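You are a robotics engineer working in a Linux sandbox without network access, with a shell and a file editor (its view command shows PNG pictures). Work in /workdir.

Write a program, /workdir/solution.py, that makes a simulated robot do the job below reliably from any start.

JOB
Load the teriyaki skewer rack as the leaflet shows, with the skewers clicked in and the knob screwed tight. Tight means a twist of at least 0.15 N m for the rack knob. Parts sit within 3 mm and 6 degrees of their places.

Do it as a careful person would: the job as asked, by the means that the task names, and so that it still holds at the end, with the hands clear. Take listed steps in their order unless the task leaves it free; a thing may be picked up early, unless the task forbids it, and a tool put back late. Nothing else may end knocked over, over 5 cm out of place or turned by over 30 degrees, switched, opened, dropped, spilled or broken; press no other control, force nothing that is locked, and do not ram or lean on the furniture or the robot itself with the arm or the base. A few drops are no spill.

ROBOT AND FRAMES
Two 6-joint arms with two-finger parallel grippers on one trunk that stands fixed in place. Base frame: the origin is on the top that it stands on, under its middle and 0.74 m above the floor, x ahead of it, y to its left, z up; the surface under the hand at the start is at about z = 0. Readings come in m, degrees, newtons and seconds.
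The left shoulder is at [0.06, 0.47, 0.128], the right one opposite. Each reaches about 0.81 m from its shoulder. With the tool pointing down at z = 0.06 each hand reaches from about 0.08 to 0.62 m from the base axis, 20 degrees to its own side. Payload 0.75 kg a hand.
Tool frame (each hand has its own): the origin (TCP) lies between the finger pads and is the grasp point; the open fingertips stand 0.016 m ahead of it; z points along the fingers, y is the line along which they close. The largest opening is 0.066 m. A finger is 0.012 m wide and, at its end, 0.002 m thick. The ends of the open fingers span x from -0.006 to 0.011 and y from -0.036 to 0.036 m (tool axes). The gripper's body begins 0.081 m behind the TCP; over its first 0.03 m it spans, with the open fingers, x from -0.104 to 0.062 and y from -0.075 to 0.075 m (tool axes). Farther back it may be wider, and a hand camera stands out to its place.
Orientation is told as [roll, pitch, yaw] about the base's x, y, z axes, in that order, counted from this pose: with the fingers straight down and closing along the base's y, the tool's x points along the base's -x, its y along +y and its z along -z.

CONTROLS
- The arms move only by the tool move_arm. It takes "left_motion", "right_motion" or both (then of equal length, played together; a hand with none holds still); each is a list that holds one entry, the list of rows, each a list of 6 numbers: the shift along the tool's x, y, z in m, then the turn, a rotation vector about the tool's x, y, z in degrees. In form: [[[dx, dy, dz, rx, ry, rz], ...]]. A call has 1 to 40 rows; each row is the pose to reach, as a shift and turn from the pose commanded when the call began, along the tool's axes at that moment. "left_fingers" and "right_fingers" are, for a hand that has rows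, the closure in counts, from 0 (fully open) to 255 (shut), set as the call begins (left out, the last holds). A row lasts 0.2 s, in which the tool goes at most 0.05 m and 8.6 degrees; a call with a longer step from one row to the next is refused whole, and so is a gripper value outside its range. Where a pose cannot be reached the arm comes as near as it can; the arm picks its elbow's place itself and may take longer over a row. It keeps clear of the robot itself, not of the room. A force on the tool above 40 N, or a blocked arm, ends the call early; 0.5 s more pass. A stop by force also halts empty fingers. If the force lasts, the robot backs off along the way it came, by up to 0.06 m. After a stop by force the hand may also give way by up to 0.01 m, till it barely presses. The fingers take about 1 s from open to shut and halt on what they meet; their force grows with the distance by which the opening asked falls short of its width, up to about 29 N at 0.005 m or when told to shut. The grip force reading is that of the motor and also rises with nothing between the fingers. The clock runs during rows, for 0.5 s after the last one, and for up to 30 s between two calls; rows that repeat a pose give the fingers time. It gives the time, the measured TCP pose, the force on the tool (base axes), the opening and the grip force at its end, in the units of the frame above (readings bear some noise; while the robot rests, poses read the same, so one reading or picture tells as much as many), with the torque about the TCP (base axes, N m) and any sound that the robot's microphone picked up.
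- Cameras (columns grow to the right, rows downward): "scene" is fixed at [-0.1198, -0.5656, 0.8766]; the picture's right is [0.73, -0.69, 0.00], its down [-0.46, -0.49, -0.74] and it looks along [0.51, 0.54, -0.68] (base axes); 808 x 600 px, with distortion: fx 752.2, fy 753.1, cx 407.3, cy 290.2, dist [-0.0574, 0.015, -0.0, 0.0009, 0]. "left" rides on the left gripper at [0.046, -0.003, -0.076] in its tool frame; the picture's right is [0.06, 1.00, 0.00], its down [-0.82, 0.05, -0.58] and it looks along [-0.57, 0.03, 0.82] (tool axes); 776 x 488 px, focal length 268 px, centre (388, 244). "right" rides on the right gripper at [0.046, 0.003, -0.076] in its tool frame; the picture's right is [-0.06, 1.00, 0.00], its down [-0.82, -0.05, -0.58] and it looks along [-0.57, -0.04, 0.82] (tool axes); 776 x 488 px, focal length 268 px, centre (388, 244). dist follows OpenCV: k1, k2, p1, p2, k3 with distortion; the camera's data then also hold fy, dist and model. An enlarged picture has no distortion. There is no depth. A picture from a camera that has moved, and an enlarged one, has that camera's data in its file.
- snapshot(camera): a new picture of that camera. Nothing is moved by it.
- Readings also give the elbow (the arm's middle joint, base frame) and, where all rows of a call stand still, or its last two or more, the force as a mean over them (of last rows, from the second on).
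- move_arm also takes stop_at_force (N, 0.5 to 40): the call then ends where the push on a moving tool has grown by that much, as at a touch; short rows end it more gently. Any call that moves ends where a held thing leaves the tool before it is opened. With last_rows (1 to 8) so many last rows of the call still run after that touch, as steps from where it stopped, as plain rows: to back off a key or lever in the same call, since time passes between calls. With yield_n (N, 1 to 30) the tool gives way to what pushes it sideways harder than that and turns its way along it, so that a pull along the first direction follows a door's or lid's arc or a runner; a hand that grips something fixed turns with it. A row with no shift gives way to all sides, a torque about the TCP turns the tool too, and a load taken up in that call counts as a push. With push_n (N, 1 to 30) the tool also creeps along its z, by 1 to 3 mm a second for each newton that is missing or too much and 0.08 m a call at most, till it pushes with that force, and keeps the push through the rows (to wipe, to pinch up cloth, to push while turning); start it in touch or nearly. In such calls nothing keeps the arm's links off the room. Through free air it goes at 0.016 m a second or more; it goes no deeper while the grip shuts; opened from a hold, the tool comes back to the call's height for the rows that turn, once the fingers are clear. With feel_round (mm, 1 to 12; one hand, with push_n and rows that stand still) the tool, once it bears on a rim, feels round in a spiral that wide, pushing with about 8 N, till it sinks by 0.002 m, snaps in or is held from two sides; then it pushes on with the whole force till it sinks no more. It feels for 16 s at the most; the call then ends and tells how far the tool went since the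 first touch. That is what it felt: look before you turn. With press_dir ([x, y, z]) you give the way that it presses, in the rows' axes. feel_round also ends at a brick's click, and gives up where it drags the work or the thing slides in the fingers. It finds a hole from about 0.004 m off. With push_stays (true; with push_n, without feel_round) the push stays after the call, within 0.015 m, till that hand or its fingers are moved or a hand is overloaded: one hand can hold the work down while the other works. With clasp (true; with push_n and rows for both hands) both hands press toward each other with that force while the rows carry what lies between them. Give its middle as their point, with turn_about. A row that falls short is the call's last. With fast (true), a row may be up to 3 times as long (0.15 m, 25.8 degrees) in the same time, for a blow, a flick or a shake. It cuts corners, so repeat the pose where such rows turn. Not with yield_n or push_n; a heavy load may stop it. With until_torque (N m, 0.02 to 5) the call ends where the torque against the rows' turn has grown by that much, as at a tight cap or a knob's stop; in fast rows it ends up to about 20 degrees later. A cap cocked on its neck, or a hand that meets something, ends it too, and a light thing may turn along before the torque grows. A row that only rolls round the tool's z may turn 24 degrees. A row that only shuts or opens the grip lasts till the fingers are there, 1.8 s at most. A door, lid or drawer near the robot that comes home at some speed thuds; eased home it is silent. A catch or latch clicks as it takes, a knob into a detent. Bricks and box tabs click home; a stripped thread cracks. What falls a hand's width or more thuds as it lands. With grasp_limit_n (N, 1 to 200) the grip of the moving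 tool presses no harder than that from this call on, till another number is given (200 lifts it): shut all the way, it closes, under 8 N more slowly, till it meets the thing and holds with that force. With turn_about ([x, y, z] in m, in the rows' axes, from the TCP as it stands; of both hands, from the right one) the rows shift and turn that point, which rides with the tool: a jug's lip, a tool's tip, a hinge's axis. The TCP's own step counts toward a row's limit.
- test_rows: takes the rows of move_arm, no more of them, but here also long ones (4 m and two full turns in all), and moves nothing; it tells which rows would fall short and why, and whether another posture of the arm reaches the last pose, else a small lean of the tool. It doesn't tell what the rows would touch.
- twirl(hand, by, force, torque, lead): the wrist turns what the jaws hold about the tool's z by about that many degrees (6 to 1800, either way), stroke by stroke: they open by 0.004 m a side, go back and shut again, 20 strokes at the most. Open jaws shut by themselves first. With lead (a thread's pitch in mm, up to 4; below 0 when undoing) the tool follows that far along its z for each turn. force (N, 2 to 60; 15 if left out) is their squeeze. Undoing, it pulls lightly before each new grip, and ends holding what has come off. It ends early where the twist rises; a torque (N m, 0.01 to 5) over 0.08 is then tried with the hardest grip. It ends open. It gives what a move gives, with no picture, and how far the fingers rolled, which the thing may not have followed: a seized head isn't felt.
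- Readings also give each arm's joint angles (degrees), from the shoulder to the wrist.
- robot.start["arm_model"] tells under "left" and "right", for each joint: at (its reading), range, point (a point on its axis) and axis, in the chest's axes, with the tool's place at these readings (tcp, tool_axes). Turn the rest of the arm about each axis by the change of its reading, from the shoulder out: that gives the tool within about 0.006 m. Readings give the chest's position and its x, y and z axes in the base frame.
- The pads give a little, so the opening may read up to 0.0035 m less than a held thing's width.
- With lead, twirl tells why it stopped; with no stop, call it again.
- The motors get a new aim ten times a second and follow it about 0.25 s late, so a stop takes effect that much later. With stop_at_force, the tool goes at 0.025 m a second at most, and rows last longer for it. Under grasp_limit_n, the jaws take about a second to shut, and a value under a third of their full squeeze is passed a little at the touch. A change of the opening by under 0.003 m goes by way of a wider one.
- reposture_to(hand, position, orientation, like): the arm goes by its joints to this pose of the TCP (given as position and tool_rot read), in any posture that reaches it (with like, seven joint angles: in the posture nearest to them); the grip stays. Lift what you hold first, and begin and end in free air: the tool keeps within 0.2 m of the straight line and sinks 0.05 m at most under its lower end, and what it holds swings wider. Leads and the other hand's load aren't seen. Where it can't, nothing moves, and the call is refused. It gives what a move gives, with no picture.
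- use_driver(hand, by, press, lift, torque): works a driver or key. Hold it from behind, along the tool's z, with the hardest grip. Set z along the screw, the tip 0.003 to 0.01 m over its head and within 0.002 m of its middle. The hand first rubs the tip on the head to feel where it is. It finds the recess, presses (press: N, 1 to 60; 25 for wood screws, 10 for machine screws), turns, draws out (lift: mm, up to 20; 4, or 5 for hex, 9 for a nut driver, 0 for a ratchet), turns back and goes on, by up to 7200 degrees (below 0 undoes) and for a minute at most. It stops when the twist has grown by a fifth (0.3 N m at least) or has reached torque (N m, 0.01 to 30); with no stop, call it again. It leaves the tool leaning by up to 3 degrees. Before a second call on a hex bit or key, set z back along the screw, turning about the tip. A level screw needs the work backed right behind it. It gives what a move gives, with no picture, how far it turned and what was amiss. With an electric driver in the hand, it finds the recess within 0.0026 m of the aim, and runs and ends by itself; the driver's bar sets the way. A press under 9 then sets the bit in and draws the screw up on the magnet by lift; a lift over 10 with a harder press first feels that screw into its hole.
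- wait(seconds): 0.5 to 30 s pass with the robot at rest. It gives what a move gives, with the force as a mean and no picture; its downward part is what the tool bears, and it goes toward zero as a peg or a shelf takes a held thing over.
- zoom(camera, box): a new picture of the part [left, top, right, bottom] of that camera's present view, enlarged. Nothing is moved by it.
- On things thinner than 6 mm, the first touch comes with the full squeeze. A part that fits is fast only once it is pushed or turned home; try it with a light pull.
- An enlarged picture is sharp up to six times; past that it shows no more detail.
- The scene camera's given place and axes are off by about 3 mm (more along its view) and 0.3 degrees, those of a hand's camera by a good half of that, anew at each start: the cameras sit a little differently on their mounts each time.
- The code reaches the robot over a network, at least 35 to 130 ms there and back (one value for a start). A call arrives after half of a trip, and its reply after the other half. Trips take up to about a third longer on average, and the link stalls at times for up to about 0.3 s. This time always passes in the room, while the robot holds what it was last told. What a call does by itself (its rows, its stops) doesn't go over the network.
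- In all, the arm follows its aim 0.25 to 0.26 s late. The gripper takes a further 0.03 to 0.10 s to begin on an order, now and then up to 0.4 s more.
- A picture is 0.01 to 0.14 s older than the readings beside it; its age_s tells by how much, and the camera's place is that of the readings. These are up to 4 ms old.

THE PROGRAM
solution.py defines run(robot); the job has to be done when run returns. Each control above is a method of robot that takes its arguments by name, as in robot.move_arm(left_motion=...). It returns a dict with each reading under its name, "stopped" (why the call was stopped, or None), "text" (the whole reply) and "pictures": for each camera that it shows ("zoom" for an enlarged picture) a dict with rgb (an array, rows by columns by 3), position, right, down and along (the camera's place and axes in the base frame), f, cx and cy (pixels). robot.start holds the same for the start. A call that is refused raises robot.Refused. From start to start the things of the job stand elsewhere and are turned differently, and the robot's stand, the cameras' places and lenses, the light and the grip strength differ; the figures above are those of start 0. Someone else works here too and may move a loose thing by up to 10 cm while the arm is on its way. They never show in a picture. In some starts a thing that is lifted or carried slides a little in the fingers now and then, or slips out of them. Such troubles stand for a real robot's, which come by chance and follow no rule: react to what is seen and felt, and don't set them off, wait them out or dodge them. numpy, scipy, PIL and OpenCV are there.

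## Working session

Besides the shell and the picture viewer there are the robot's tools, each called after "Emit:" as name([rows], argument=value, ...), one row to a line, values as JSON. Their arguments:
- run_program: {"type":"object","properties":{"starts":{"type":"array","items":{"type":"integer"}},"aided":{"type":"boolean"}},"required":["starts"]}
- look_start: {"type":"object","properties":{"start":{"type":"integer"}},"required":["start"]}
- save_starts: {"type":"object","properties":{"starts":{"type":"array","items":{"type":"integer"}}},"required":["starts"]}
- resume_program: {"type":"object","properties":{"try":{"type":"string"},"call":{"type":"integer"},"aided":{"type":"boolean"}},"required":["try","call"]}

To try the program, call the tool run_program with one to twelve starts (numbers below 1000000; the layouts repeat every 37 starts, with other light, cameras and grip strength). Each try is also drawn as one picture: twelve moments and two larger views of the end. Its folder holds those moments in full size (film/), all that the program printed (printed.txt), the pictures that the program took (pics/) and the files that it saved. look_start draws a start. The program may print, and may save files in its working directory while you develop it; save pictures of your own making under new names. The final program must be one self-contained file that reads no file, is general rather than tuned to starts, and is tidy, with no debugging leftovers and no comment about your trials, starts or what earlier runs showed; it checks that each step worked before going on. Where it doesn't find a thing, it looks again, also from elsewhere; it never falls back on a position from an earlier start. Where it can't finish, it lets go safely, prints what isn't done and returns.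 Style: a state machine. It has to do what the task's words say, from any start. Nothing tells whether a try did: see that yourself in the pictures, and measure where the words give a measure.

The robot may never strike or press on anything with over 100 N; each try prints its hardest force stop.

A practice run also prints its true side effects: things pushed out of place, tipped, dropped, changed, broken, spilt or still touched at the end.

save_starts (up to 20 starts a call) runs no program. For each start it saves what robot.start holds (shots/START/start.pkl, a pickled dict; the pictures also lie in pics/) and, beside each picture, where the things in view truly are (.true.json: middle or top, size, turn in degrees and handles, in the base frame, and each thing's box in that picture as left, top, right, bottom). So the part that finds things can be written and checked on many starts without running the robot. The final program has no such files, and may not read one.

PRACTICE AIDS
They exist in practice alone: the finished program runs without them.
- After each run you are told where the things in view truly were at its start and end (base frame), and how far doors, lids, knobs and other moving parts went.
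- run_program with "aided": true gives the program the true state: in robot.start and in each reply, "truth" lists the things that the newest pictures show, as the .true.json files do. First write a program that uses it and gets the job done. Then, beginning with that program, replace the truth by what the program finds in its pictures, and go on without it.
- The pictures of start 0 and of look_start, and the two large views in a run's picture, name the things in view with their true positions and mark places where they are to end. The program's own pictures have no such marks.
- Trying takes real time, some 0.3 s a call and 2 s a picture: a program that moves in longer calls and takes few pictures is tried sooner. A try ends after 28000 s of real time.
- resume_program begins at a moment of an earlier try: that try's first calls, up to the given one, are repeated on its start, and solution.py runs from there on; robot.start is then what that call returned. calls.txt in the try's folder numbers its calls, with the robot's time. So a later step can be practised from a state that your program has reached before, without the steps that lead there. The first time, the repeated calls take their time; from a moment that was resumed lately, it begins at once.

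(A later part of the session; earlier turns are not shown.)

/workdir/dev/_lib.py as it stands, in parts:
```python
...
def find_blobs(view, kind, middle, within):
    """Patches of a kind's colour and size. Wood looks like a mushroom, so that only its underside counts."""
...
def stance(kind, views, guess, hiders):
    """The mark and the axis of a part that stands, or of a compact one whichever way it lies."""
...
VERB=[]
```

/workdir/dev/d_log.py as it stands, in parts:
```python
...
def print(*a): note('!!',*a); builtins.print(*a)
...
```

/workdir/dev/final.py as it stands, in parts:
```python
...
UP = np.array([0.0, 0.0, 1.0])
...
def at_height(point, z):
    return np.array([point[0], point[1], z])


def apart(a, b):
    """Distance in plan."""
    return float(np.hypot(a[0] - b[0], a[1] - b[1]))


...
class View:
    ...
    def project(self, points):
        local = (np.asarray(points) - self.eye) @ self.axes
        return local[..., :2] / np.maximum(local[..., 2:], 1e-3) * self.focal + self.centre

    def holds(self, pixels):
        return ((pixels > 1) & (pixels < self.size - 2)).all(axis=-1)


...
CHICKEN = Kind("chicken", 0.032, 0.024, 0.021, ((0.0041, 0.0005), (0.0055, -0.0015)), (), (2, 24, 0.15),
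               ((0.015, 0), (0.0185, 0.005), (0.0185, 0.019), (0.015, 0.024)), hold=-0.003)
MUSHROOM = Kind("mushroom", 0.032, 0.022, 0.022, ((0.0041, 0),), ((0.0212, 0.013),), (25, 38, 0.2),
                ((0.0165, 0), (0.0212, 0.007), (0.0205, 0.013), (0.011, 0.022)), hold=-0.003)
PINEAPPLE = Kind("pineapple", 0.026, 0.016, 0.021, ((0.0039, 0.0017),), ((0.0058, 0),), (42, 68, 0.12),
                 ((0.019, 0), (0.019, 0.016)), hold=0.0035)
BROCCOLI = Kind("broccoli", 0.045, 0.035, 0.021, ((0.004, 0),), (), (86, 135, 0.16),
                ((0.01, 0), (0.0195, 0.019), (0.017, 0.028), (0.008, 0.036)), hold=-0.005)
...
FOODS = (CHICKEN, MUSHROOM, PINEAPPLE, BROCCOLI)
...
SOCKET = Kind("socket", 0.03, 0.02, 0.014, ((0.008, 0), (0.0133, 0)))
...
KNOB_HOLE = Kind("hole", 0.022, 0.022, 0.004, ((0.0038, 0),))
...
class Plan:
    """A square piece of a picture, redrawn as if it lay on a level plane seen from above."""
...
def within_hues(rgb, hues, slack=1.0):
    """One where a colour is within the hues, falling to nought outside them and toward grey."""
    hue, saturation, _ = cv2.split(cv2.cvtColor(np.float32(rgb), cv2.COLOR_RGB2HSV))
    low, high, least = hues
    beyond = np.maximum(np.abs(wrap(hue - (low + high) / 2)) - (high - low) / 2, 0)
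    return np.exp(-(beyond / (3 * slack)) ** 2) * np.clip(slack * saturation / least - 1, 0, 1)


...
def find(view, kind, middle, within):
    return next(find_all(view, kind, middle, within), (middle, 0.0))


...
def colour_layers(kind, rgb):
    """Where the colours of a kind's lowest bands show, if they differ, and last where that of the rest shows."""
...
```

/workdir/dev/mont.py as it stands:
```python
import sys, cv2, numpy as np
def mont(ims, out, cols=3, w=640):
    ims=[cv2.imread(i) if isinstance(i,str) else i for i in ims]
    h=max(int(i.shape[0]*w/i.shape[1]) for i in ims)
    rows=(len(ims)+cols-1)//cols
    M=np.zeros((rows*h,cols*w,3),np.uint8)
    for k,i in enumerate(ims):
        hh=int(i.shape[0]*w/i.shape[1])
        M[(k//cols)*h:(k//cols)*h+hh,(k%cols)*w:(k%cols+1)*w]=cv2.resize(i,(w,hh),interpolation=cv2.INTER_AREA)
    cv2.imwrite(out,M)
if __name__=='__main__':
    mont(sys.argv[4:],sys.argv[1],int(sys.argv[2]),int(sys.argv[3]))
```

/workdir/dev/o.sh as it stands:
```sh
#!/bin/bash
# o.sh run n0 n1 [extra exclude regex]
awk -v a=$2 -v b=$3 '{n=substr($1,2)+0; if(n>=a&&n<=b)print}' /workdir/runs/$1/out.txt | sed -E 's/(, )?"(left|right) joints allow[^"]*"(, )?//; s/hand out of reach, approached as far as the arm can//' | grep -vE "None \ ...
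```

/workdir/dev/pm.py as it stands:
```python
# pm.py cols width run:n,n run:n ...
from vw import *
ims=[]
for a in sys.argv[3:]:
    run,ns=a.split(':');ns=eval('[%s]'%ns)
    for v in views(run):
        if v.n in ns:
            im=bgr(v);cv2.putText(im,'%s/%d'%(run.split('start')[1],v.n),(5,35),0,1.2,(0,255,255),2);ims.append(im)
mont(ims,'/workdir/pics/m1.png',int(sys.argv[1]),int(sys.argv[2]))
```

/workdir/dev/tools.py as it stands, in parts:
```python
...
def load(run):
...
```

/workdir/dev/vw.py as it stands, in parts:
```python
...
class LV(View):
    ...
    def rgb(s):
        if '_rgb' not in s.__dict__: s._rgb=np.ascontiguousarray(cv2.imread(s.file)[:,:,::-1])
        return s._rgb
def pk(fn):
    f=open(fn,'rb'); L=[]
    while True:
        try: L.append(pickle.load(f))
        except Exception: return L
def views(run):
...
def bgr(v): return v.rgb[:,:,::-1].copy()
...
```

```bash
cd /workdir/dev; nproc; cat > t45.py <<'E'
from vw import *
from multiprocessing import Pool
K={k.name:k for k in FOODS}
def f(r):
    o=[];name=os.path.basename(r)
    T={n:d.get('truth') for n,nm,kw,d,dt in pk(r+'/log.pkl')}
    for v in views(name):
        if v.by=='on_pile' and T.get(v.n):
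            mark=v.args[0];k=K[v.kind]
            on=[t for t in T[v.n] if 'centre' in t and t['name'].startswith(k.name) and apart(t['centre'],mark)<.02 and abs(t['centre'][2]+k.height/2-mark[2])<.008 and (t.get('tilt') or 0)<15]
            p,s=find(v,k,mark,.006);p3,s3=find(v,k,mark,.003)
            o.append((k.name,bool(on),name[:3]+'/'+name[9:],v.n,np.linalg.norm(p-mark)*1e3,s,s3,(on[0]['centre'][2]+k.height/2-mark[2])*1e3 if on else 0))
            if on and k is not BROCCOLI:
                nk={'chicken':MUSHROOM if mark[2]<.07 else PINEAPPLE,'mushroom':CHICKEN,'pineapple':BROCCOLI}[k.name]
                m=mark+nk.height*UP;p,s=find(v,nk,m,.006);o.append((nk.name,False,name[:3]+'/'+name[9:],-v.n,np.linalg.norm(p-m)*1e3,s,find(v,nk,m,.003)[1],0))
    return o
R=sum(Pool(4).map(f,sorted(glob.glob('/workdir/runs/03[2-6]*'))),[]);pickle.dump(R,open('t45.pkl','wb'))
for k in K:
    P=np.array([x[4:] for x in R if x[0]==k and x[1]]);N=np.array([x[4:] for x in R if x[0]==k and not x[1]])
    print(k,len(P),'off',np.percentile(P[:,0],(50,90,99,100)),'score',np.percentile(P[:,1],(0,1,5,50)),'dz',np.percentile(P[:,3],(0,5,50,95,100)))
    print('    neg',len(N),'s6',np.sort(N[:,1])[-6:],'s3',np.sort(N[:,2])[-6:])
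E
python t45.py; python pm.py 3 500 036_start13:374,420,517
```

```text
2
chicken 343 off [1.25 1.91 2.73 3.88] score [0.31 0.32 0.34 0.41] dz [-6.71 -3.09 -0.87  2.8   4.53]
    neg 243 s6 [0.13 0.14 0.14 0.15 0.16 0.21] s3 [0.06 0.06 0.06 0.11 0.11 0.12]
mushroom 167 off [1.41 2.19 2.6  2.85] score [0.29 0.3  0.32 0.37] dz [-6.71 -3.08 -0.54  2.8   4.53]
    neg 248 s6 [0.12 0.12 0.12 0.12 0.27 0.32] s3 [0.07 0.08 0.08 0.08 0.13 0.32]
pineapple 169 off [1.17 1.73 2.14 2.31] score [0.29 0.3  0.33 0.39] dz [-4.97 -3.53 -1.15  2.86  4.53]
    neg 223 s6 [0.   0.   0.   0.39 0.43 0.45] s3 [0.   0.   0.   0.39 0.43 0.45]
broccoli 167 off [1.97 4.57 5.89 6.06] score [0.48 0.5  0.52 0.55] dz [-7.77 -3.06  0.4   4.52  6.25]
    neg 262 s6 [0. 0. 0. 0. 0. 0.] s3 [0. 0. 0. 0. 0. 0.]
```

View /workdir/pics/m1.png

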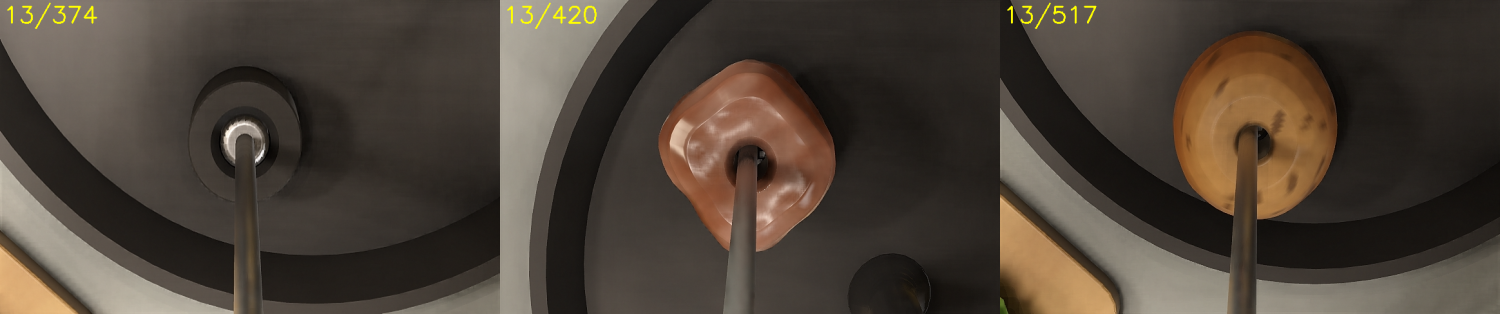

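```bash
cd /workdir/dev; cat > t46.py <<'E'
from vw import *
from multiprocessing import Pool
R=pickle.load(open('t45.pkl','rb'));print([(x[0],x[2],x[3],round(x[4],1),round(x[5],2)) for x in R if not x[1] and x[5]>.18])
K={k.name:k for k in FOODS}
def cov(v,k,m):
    plan=Plan(v,m,.014,.0005);d=np.hypot(plan.x,plan.y)
    return within_hues(plan.rgb/v.cast,k.hues,2.)[(d>.007)&(d<.014)].mean(),within_hues(plan.rgb/v.cast,k.hues)[(d>.007)&(d<.014)].mean()
def f(r):
    name=os.path.basename(r);V={v.n:v for v in views(name)};o=[]
    for x in R:
        if x[2]==name[:3]+'/'+name[9:]:
            v=V[abs(x[3])];k=K[x[0]];m=v.args[0]+(x[3]<0)*k.height*UP
            o.append((x[0],x[1],x[2],x[3],*cov(v,k,m)))
    for v in V.values():
        if v.by=='sight_rod' and v.kind=='skewer':
            m=at_height(v.args[0][0],.054)
            if v.holds(v.project(m-.024*UP)): o.append(('chicken',False,name,v.n,*cov(v,CHICKEN,m)))
    return o
Q=sum(Pool(2).map(f,sorted(glob.glob('/workdir/runs/03[2-6]*'))),[])
for k in K:
  for i in(4,5):
    P=np.sort([x[i] for x in Q if x[0]==k and x[1]]);N=np.sort([x[i] for x in Q if x[0]==k and not x[1]])
    print(k,i,P[:5],np.median(P).round(2),'neg',len(N),N[-7:])
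print([x for x in Q if x[2]=='036/13' and x[3]==374])
E
python t46.py
```

```text
[('mushroom', '032/41', 1246, np.float64(1.9), 0.32), ('pineapple', '032/7', 1423, np.float64(1.6), 0.45), ('pineapple', '032/82', 1380, np.float64(2.3), 0.43), ('pineapple', '032/83', 1409, np.float64(1.5), 0.39), ('chicken', '036/13', 374, np.float64(5.1), 0.21), ('mushroom', '036/13', 517, np.float64(4.5), 0.27)]
chicken 4 [0.79 0.87 0.89 0.91 0.91] 0.99 neg 523 [0.6  0.66 0.66 0.78 0.78 0.9  0.92]
chicken 5 [0.6  0.65 0.69 0.72 0.74] 0.92 neg 523 [0.16 0.56 0.56 0.57 0.57 0.75 0.75]
mushroom 4 [0.34 0.63 0.93 0.94 0.96] 1.0 neg 248 [0.41 0.42 0.43 0.45 0.45 0.97 0.99]
mushroom 5 [0.2  0.41 0.86 0.87 0.87] 0.97 neg 248 [0.07 0.07 0.09 0.1  0.1  0.18 0.91]
pineapple 4 [0.51 0.97 0.97 0.97 0.97] 0.99 neg 223 [0.02 0.02 0.03 0.09 0.96 0.98 0.99]
pineapple 5 [0.31 0.92 0.93 0.93 0.93] 0.97 neg 223 [0.01 0.01 0.01 0.09 0.93 0.96 0.97]
broccoli 4 [0.85 0.85 0.86 0.86 0.88] 0.96 neg 262 [0.03 0.04 0.04 0.04 0.05 0.07 0.14]
broccoli 5 [0.83 0.85 0.85 0.85 0.87] 0.95 neg 262 [0.   0.   0.   0.02 0.02 0.02 0.14]
[('chicken', False, '036/13', 374, np.float32(0.26500747), np.float32(0.0072220964))]
```

```bash
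cd /workdir/dev; cat > t46.py <<'E'
from vw import *
from multiprocessing import Pool
R=pickle.load(open('t45.pkl','rb'))
K={k.name:k for k in FOODS}
def f(r):
    name=os.path.basename(r);V={v.n:v for v in views(name)};o=[]
    for x in R:
        if x[2]==name[:3]+'/'+name[9:]:
            v=V[abs(x[3])];k=K[x[0]];m=v.args[0]+(x[3]<0)*k.height*UP
            prev={'chicken':SOCKET if m[2]<.07 else MUSHROOM,'mushroom':CHICKEN,'pineapple':CHICKEN,'broccoli':PINEAPPLE}[k.name]
            o.append((x[0],x[1],x[2],x[3],round(x[5],2),round(find(v,prev,m-k.height*UP,.004)[1],2),prev.name))
    return o
Q=sum(Pool(2).map(f,sorted(glob.glob('/workdir/runs/03[2-6]*'))),[])
for k in sorted({(x[0],x[6]) for x in Q}):
    P=np.sort([x[4]-x[5] for x in Q if (x[0],x[6])==k and x[1]]);N=np.sort([x[4]-x[5] for x in Q if (x[0],x[6])==k and not x[1]])
    print(k,P[:5],np.median(P).round(2),'neg',len(N),N[-9:])
print([x for x in Q if not x[1] and x[4]>.18])
E
python t46.py; python pm.py 4 380 032_start41:1246 032_start7:1423 032_start82:1380 032_start83:1409
```

```text
('broccoli', 'pineapple') [0.48 0.5  0.5  0.51 0.51] 0.55 neg 262 [-0.33 -0.32 -0.32 -0.31 -0.31 -0.3  -0.3  -0.29 -0.1 ]
('chicken', 'mushroom') [0.17 0.19 0.19 0.23 0.24] 0.36 neg 200 [-0.22 -0.21 -0.19  0.04  0.04  0.08  0.09  0.09  0.1 ]
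('chicken', 'socket') [0.17 0.17 0.18 0.18 0.19] 0.28 neg 43 [-0.29 -0.29 -0.29 -0.28 -0.27 -0.26 -0.25 -0.23 -0.1 ]
('mushroom', 'chicken') [0.22 0.23 0.23 0.23 0.23] 0.32 neg 248 [-0.27 -0.26 -0.26 -0.26 -0.25 -0.25 -0.22  0.2   0.3 ]
('pineapple', 'chicken') [0.29 0.3  0.3  0.31 0.31] 0.39 neg 223 [-0.34 -0.34 -0.33 -0.33 -0.32 -0.32  0.39  0.43  0.45]
[('mushroom', False, '032/41', 1246, 0.32, 0.02, 'chicken'), ('pineapple', False, '032/7', 1423, 0.45, 0.0, 'chicken'), ('pineapple', False, '032/82', 1380, 0.43, 0.0, 'chicken'), ('pineapple', False, '032/83', 1409, 0.39, 0.0, 'chicken'), ('chicken', False, '036/13', 374, 0.21, 0.31, 'socket'), ('mushroom', False, '036/13', 517, 0.27, 0.07, 'chicken')]
```

View /workdir/pics/m1.png

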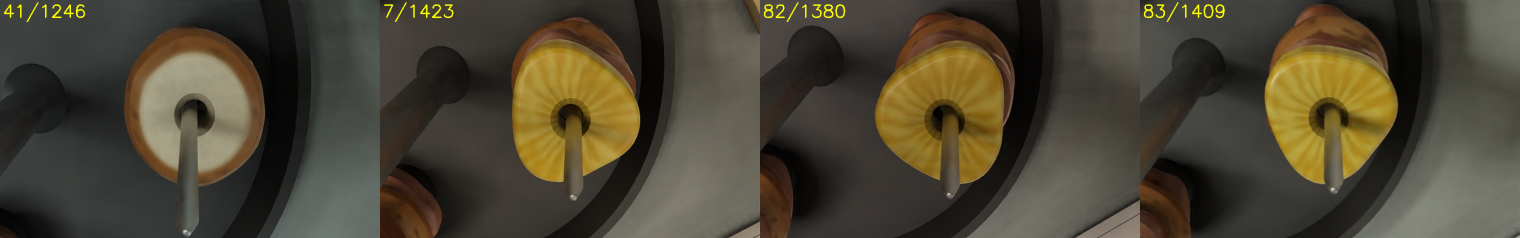

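```bash
cd /workdir/dev; H=26 ./o.sh 032_start41 1130 1215 "rack|lags|pile"; cat > t47.py <<'E'
from vw import *
import _lib
_lib.VERB.append(1)
V=[v for v in views('032_start41') if 1150<v.n<1246 and v.by=='approach'][-2:]
print([v.n for v in V],[list(find_blobs(v,MUSHROOM,V[0].args[0],.02)) for v in V])
print(stance(MUSHROOM,V,V[0].args[0],[]))
mont([bgr(v) for v in V],'/workdir/pics/m1.png',2,450)
E
python t47.py
```

```text
[1142] truth mushroom cap [331. 102. 21.] [11.56 -2.95 23.2 ] tilt 179 yaw -140
[1143] drawn [ 2.26 0.31 -0.23] [-1.8 6.1 3.9]
[1144] truth mushroom cap [329. 96. 25.] [21.4 -7.32 21.07] tilt 154 yaw -137
[1147] seen mu(327,95)
[1147] ===== 12 mushroom 2 setbacks 6 clock 1523.1 real 2028
[1147] -- inspect
[1149] truth mushroom cap [330. 102. 21.] tilt 180
[1151] truth mushroom cap [330. 102. 21.] tilt 180
[1153] truth mushroom cap [330. 102. 21.] tilt 180
[1155] truth mushroom cap [330. 102. 21.] tilt 180
[1155] fit [327.03 95.04 20.48] tilt 179 92 0.67
[1155] stance left [327.02 95.32 9.49] [-0. 0.03 -1. ]
[1156] rescue [421.59 40. -0. 28. ] spin 117 0.005
[1173] truth mushroom cap [330. 102. 21.] [-12.43 0.44 6.41] tilt 180 yaw 40
[1175] gripped [-0.49 -0.19 -0.82] 0.0412 [ -67.45 45.29 67.34 32.39 94.84 -131.13]
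[1176] -- put_down
[1177] put [175. 255. 0.] 50 1
[1193] truth mushroom cap [185. 257. 44.] [-7.96 3.04 4. ] tilt 152 yaw 38
[1193] set down [ 1.59 0.63 -0.19] [-110.16 10.17 155.11 78.64 71.14 -161.96]
[1199] seen kn(216,175) ch(149,175) mu(190,253) ch*(276,320)
[1199] ===== 12 mushroom 2 setbacks 7 clock 1597.8 real 2114
[1201] grasp left [190.02 252.69 32. ] 15 -50
[1203] seen mu(189,252)
[1208] measure mushroom [190.02 250.38 19.62] [0.44 0.42] 0.0
[1208] measure mushroom [190.07 250.35 19.3 ] [0.47 0.48] 0.0
[1215] at grasp [-0.05 -0.05 1.42] [-1.3 4.2 16.8]
[1206, 1208] [[], []]
measure mushroom [190.02 250.38  19.62] [0.44 0.42] 0.0
measure mushroom [190.07 250.35  19.3 ] [0.47 0.48] 0.0
(array([0.19, 0.25, 0.02]), array([0., 0., 1.]))
```

View /workdir/pics/m1.png

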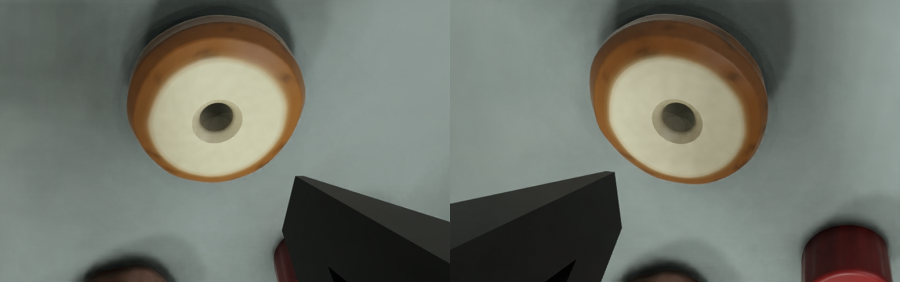

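```bash
cd /workdir/dev; cat > t48.py <<'E'
from vw import *
from multiprocessing import Pool
def f(r):
    o=[];name=os.path.basename(r)
    try:
        T={n:d.get('truth') for n,nm,kw,d,dt in pk(r+'/log.pkl')};V=views(name)
    except Exception: return o
    for v in V:
        if getattr(v,'by','') in('approach','look_round') and getattr(v,'kind','')=='mushroom' and T.get(v.n) and v.file:
            g=np.reshape(v.args[0],(-1,3))[0]
            c=[t for t in T[v.n] if t['name'].startswith('mush') and apart(t['centre'],g)<.02]
            if not c: continue
            t=c[0];tilt=t.get('tilt') or 0
            if 10<tilt<165: continue
            m,s=find(v,MUSHROOM._replace(hues=None),at_height(g,t['centre'][2]+.011),.016)
            if s<.25: continue
            plan=Plan(v,m,.022,.0005);d=np.hypot(plan.x,plan.y);rgb=plan.rgb/v.cast
            pale=colour_layers(MUSHROOM,rgb)[0];sat=1-rgb.min(-1)/(rgb.max(-1)+1)
            I,O=(d>.007)&(d<.012),(d>.017)&(d<.019)
            mid=(plan.reach,)*2
            o.append((tilt>90,name[:3]+'/'+name[9:],v.n,pale[I].mean(),np.median(sat[I]),np.median(sat[I])/np.median(sat[O]),find(v,KNOB_HOLE._replace(rings=((.006,0),(.0152,0))),m,.003)[1],any(find_blobs(v,MUSHROOM,g,.02))))
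    return o
R=sum(Pool(2).map(f,sorted(glob.glob('/workdir/runs/03*')+glob.glob('/workdir/runs/02*'))),[])
for i,n in enumerate(('pale','sat','ratio','rings','blob')):
    for b in(0,1):
        x=np.sort([float(r[3+i]) for r in R if r[0]==b]);print(n,b,len(x),x[:4],np.median(x).round(2),x[-4:])
E
python t48.py 2>&1 | grep -v warning
```

```text
pale 0 573 [0. 0. 0. 0.] 0.01 [0.93 0.95 0.98 0.98]
pale 1 86 [0.63 0.65 0.69 0.7 ] 1.0 [1. 1. 1. 1.]
sat 0 573 [0.16 0.16 0.17 0.2 ] 0.49 [0.56 0.57 0.57 0.57]
sat 1 86 [0.14 0.14 0.14 0.15] 0.19 [0.23 0.23 0.23 0.24]
ratio 0 573 [0.3  0.33 0.4  0.41] 0.92 [2.54 2.63 3.57 3.74]
ratio 1 86 [0.2  0.21 0.22 0.25] 0.31 [0.34 0.35 0.35 0.36]
rings 0 573 [0.13 0.15 0.15 0.15] 0.23 [0.31 0.32 0.33 0.34]
rings 1 86 [0.24 0.29 0.3  0.3 ] 0.44 [0.5 0.5 0.5 0.5]
blob 0 573 [0. 0. 0. 0.] 0.0 [0. 0. 0. 0.]
blob 1 86 [0. 0. 0. 0.] 1.0 [1. 1. 1. 1.]
```

```bash
cd /workdir/dev; ls; wc -l p1_arm.py p2_vision.py p3_task.py; grep -n "def \|^class " p3_task.py | head -120
```

```text
__pycache__
_lib.py
ba.py
ba_003_start0_left.pkl
ba_003_start1_left.pkl
ba_003_start2_left.pkl
ba_003_start4_left.pkl
ba_004_start1_left.pkl
ba_004_start4_left.pkl
ba_004_start5_left.pkl
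build.sh
chk.py
cols.pkl
d_log.py
e.py
e1.py
e10.py
e11.py
e12.py
e13.py
e14.py
e15.py
e2.py
e20.py
e21.py
e22.py
e23.py
e3.py
e4.py
e5.py
e6.py
e7.py
e8.py
e9.py
e_head0.py
ed.py
fallen.pkl
final.py
final.sh
fit1.py
fit2.py
fk.py
lg.py
marks.pkl
mont.py
o.sh
p1_arm.py
p2_vision.py
p3_task.py
pl.py
pm.py
rz.py
sagfit.py
sagfit2.py
show.py
sv.py
t1.py
t10.py
t11.py
t12.py
t13.py
t14.py
t15.py
t16.py
t17.py
t18.py
t19.py
t2.py
t20.py
t21.py
t22.py
t23.py
t24.py
t25.py
t26.py
t27.py
t28.py
t29.py
t3.py
t30.py
t31.py
t32.py
t33.py
t34.py
t35.py
t36.py
t37.py
t38.py
t39.pkl
t39.py
t4.py
t40.py
t41.py
t42.py
t43.py
t44.py
t45.pkl
t45.py
t46.py
t47.py
t48.py
t5.py
t6.py
t7.py
t8.py
t9.py
tools.py
vw.py
x.py
x_core.py
  515 p1_arm.py
  375 p2_vision.py
  974 p3_task.py
 1864 total
3:def measure(kind, views, guess, within):
21:def appearances(kind, view, guess):
29:def stance(kind, views, guess, hiders):
49:def flat_stance(views, part):
68:def column(foot, height, radius):
73:def easel_balls(points):
85:class Rack:
88:    def __init__(self, arm):
95:    def pile_top(self, seat):
98:    def topmost(self, seat):
104:    def balls(self):
114:    def hiders(self):
120:    def opening_near(self, place):
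125:    def sight(self):
144:    def find_seats(self, views):
155:    def follow(self, view):
163:    def sight_rods(self):
168:    def sight_rod(self, seat):
186:    def sight_hub(self):
201:    def check_place(self, view):
209:class Grasp(NamedTuple):
217:    def axes(self):
220:    def pose(self, mark, rise=0.0):
223:    def viewpoints(self, mark):
228:def rescue_grasps(part, axis, radial):
283:class Job:
286:    def __init__(self, robot):
298:    def kind(self):
302:    def seat(self):
307:    def use(self, arm):
314:    def park(self):
317:    def scan(self, place, within, aside=0.0):
327:    def record(self, view, place, within):
337:    def hidden(self, place, view):
341:    def is_loose(self, part, view):
348:    def astray(self, part):
352:    def needed(self):
355:    def doubts(self, part):
359:    def none_missing(self):
362:    def loose_parts(self):
371:    def take_on(self, part):
375:    def arms_for(self, place):
380:    def balls(self, *more):
390:    def plan_grasp(self):
404:    def free_spots(self):
420:    def plan_delivery(self, tilt):
439:    def delivery(self):
445:    def tcp_for(self, mark, axes):
449:    def look_at_held(self, also=()):
460:    def shift_held(self, shift, upright):
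469:    def confirm_hold(self, also=()):
477:    def holding(self):
480:    def close_on_part(self):
485:    def carry(self, place, axes):
498:    def let_go(self):
505:    def search_places(self):
516:    def on_pile(self):
527:    def look_round(self, place, along=None):
536:    def take_up(self, axis, balls):
557:    def draw_out(self, axis, balls):
585:    def look_for_it(self, place):
594:    def start(self):
599:    def calibrate_arms(self):
619:    def sight_rack(self):
630:    def search(self):
648:    def choose_part(self):
657:    def approach(self):
685:    def pick(self):
705:    def inspect(self):
729:    def put_down(self):
759:    def seat_skewer(self):
782:    def check_skewer(self):
787:    def thread(self):
812:    def check_pile(self):
817:    def seat_spider(self):
845:    def check_spider(self):
851:    def seat_knob(self):
871:    def stroke(self):
879:    def is_tight(self):
883:    def turn_knob(self):
909:    def swing(self, end):
916:    def regrip_knob(self):
932:    def check_knob(self):
940:    def next_step(self):
947:    def recover(self):
957:    def finish(self):
962:def run(robot):
```

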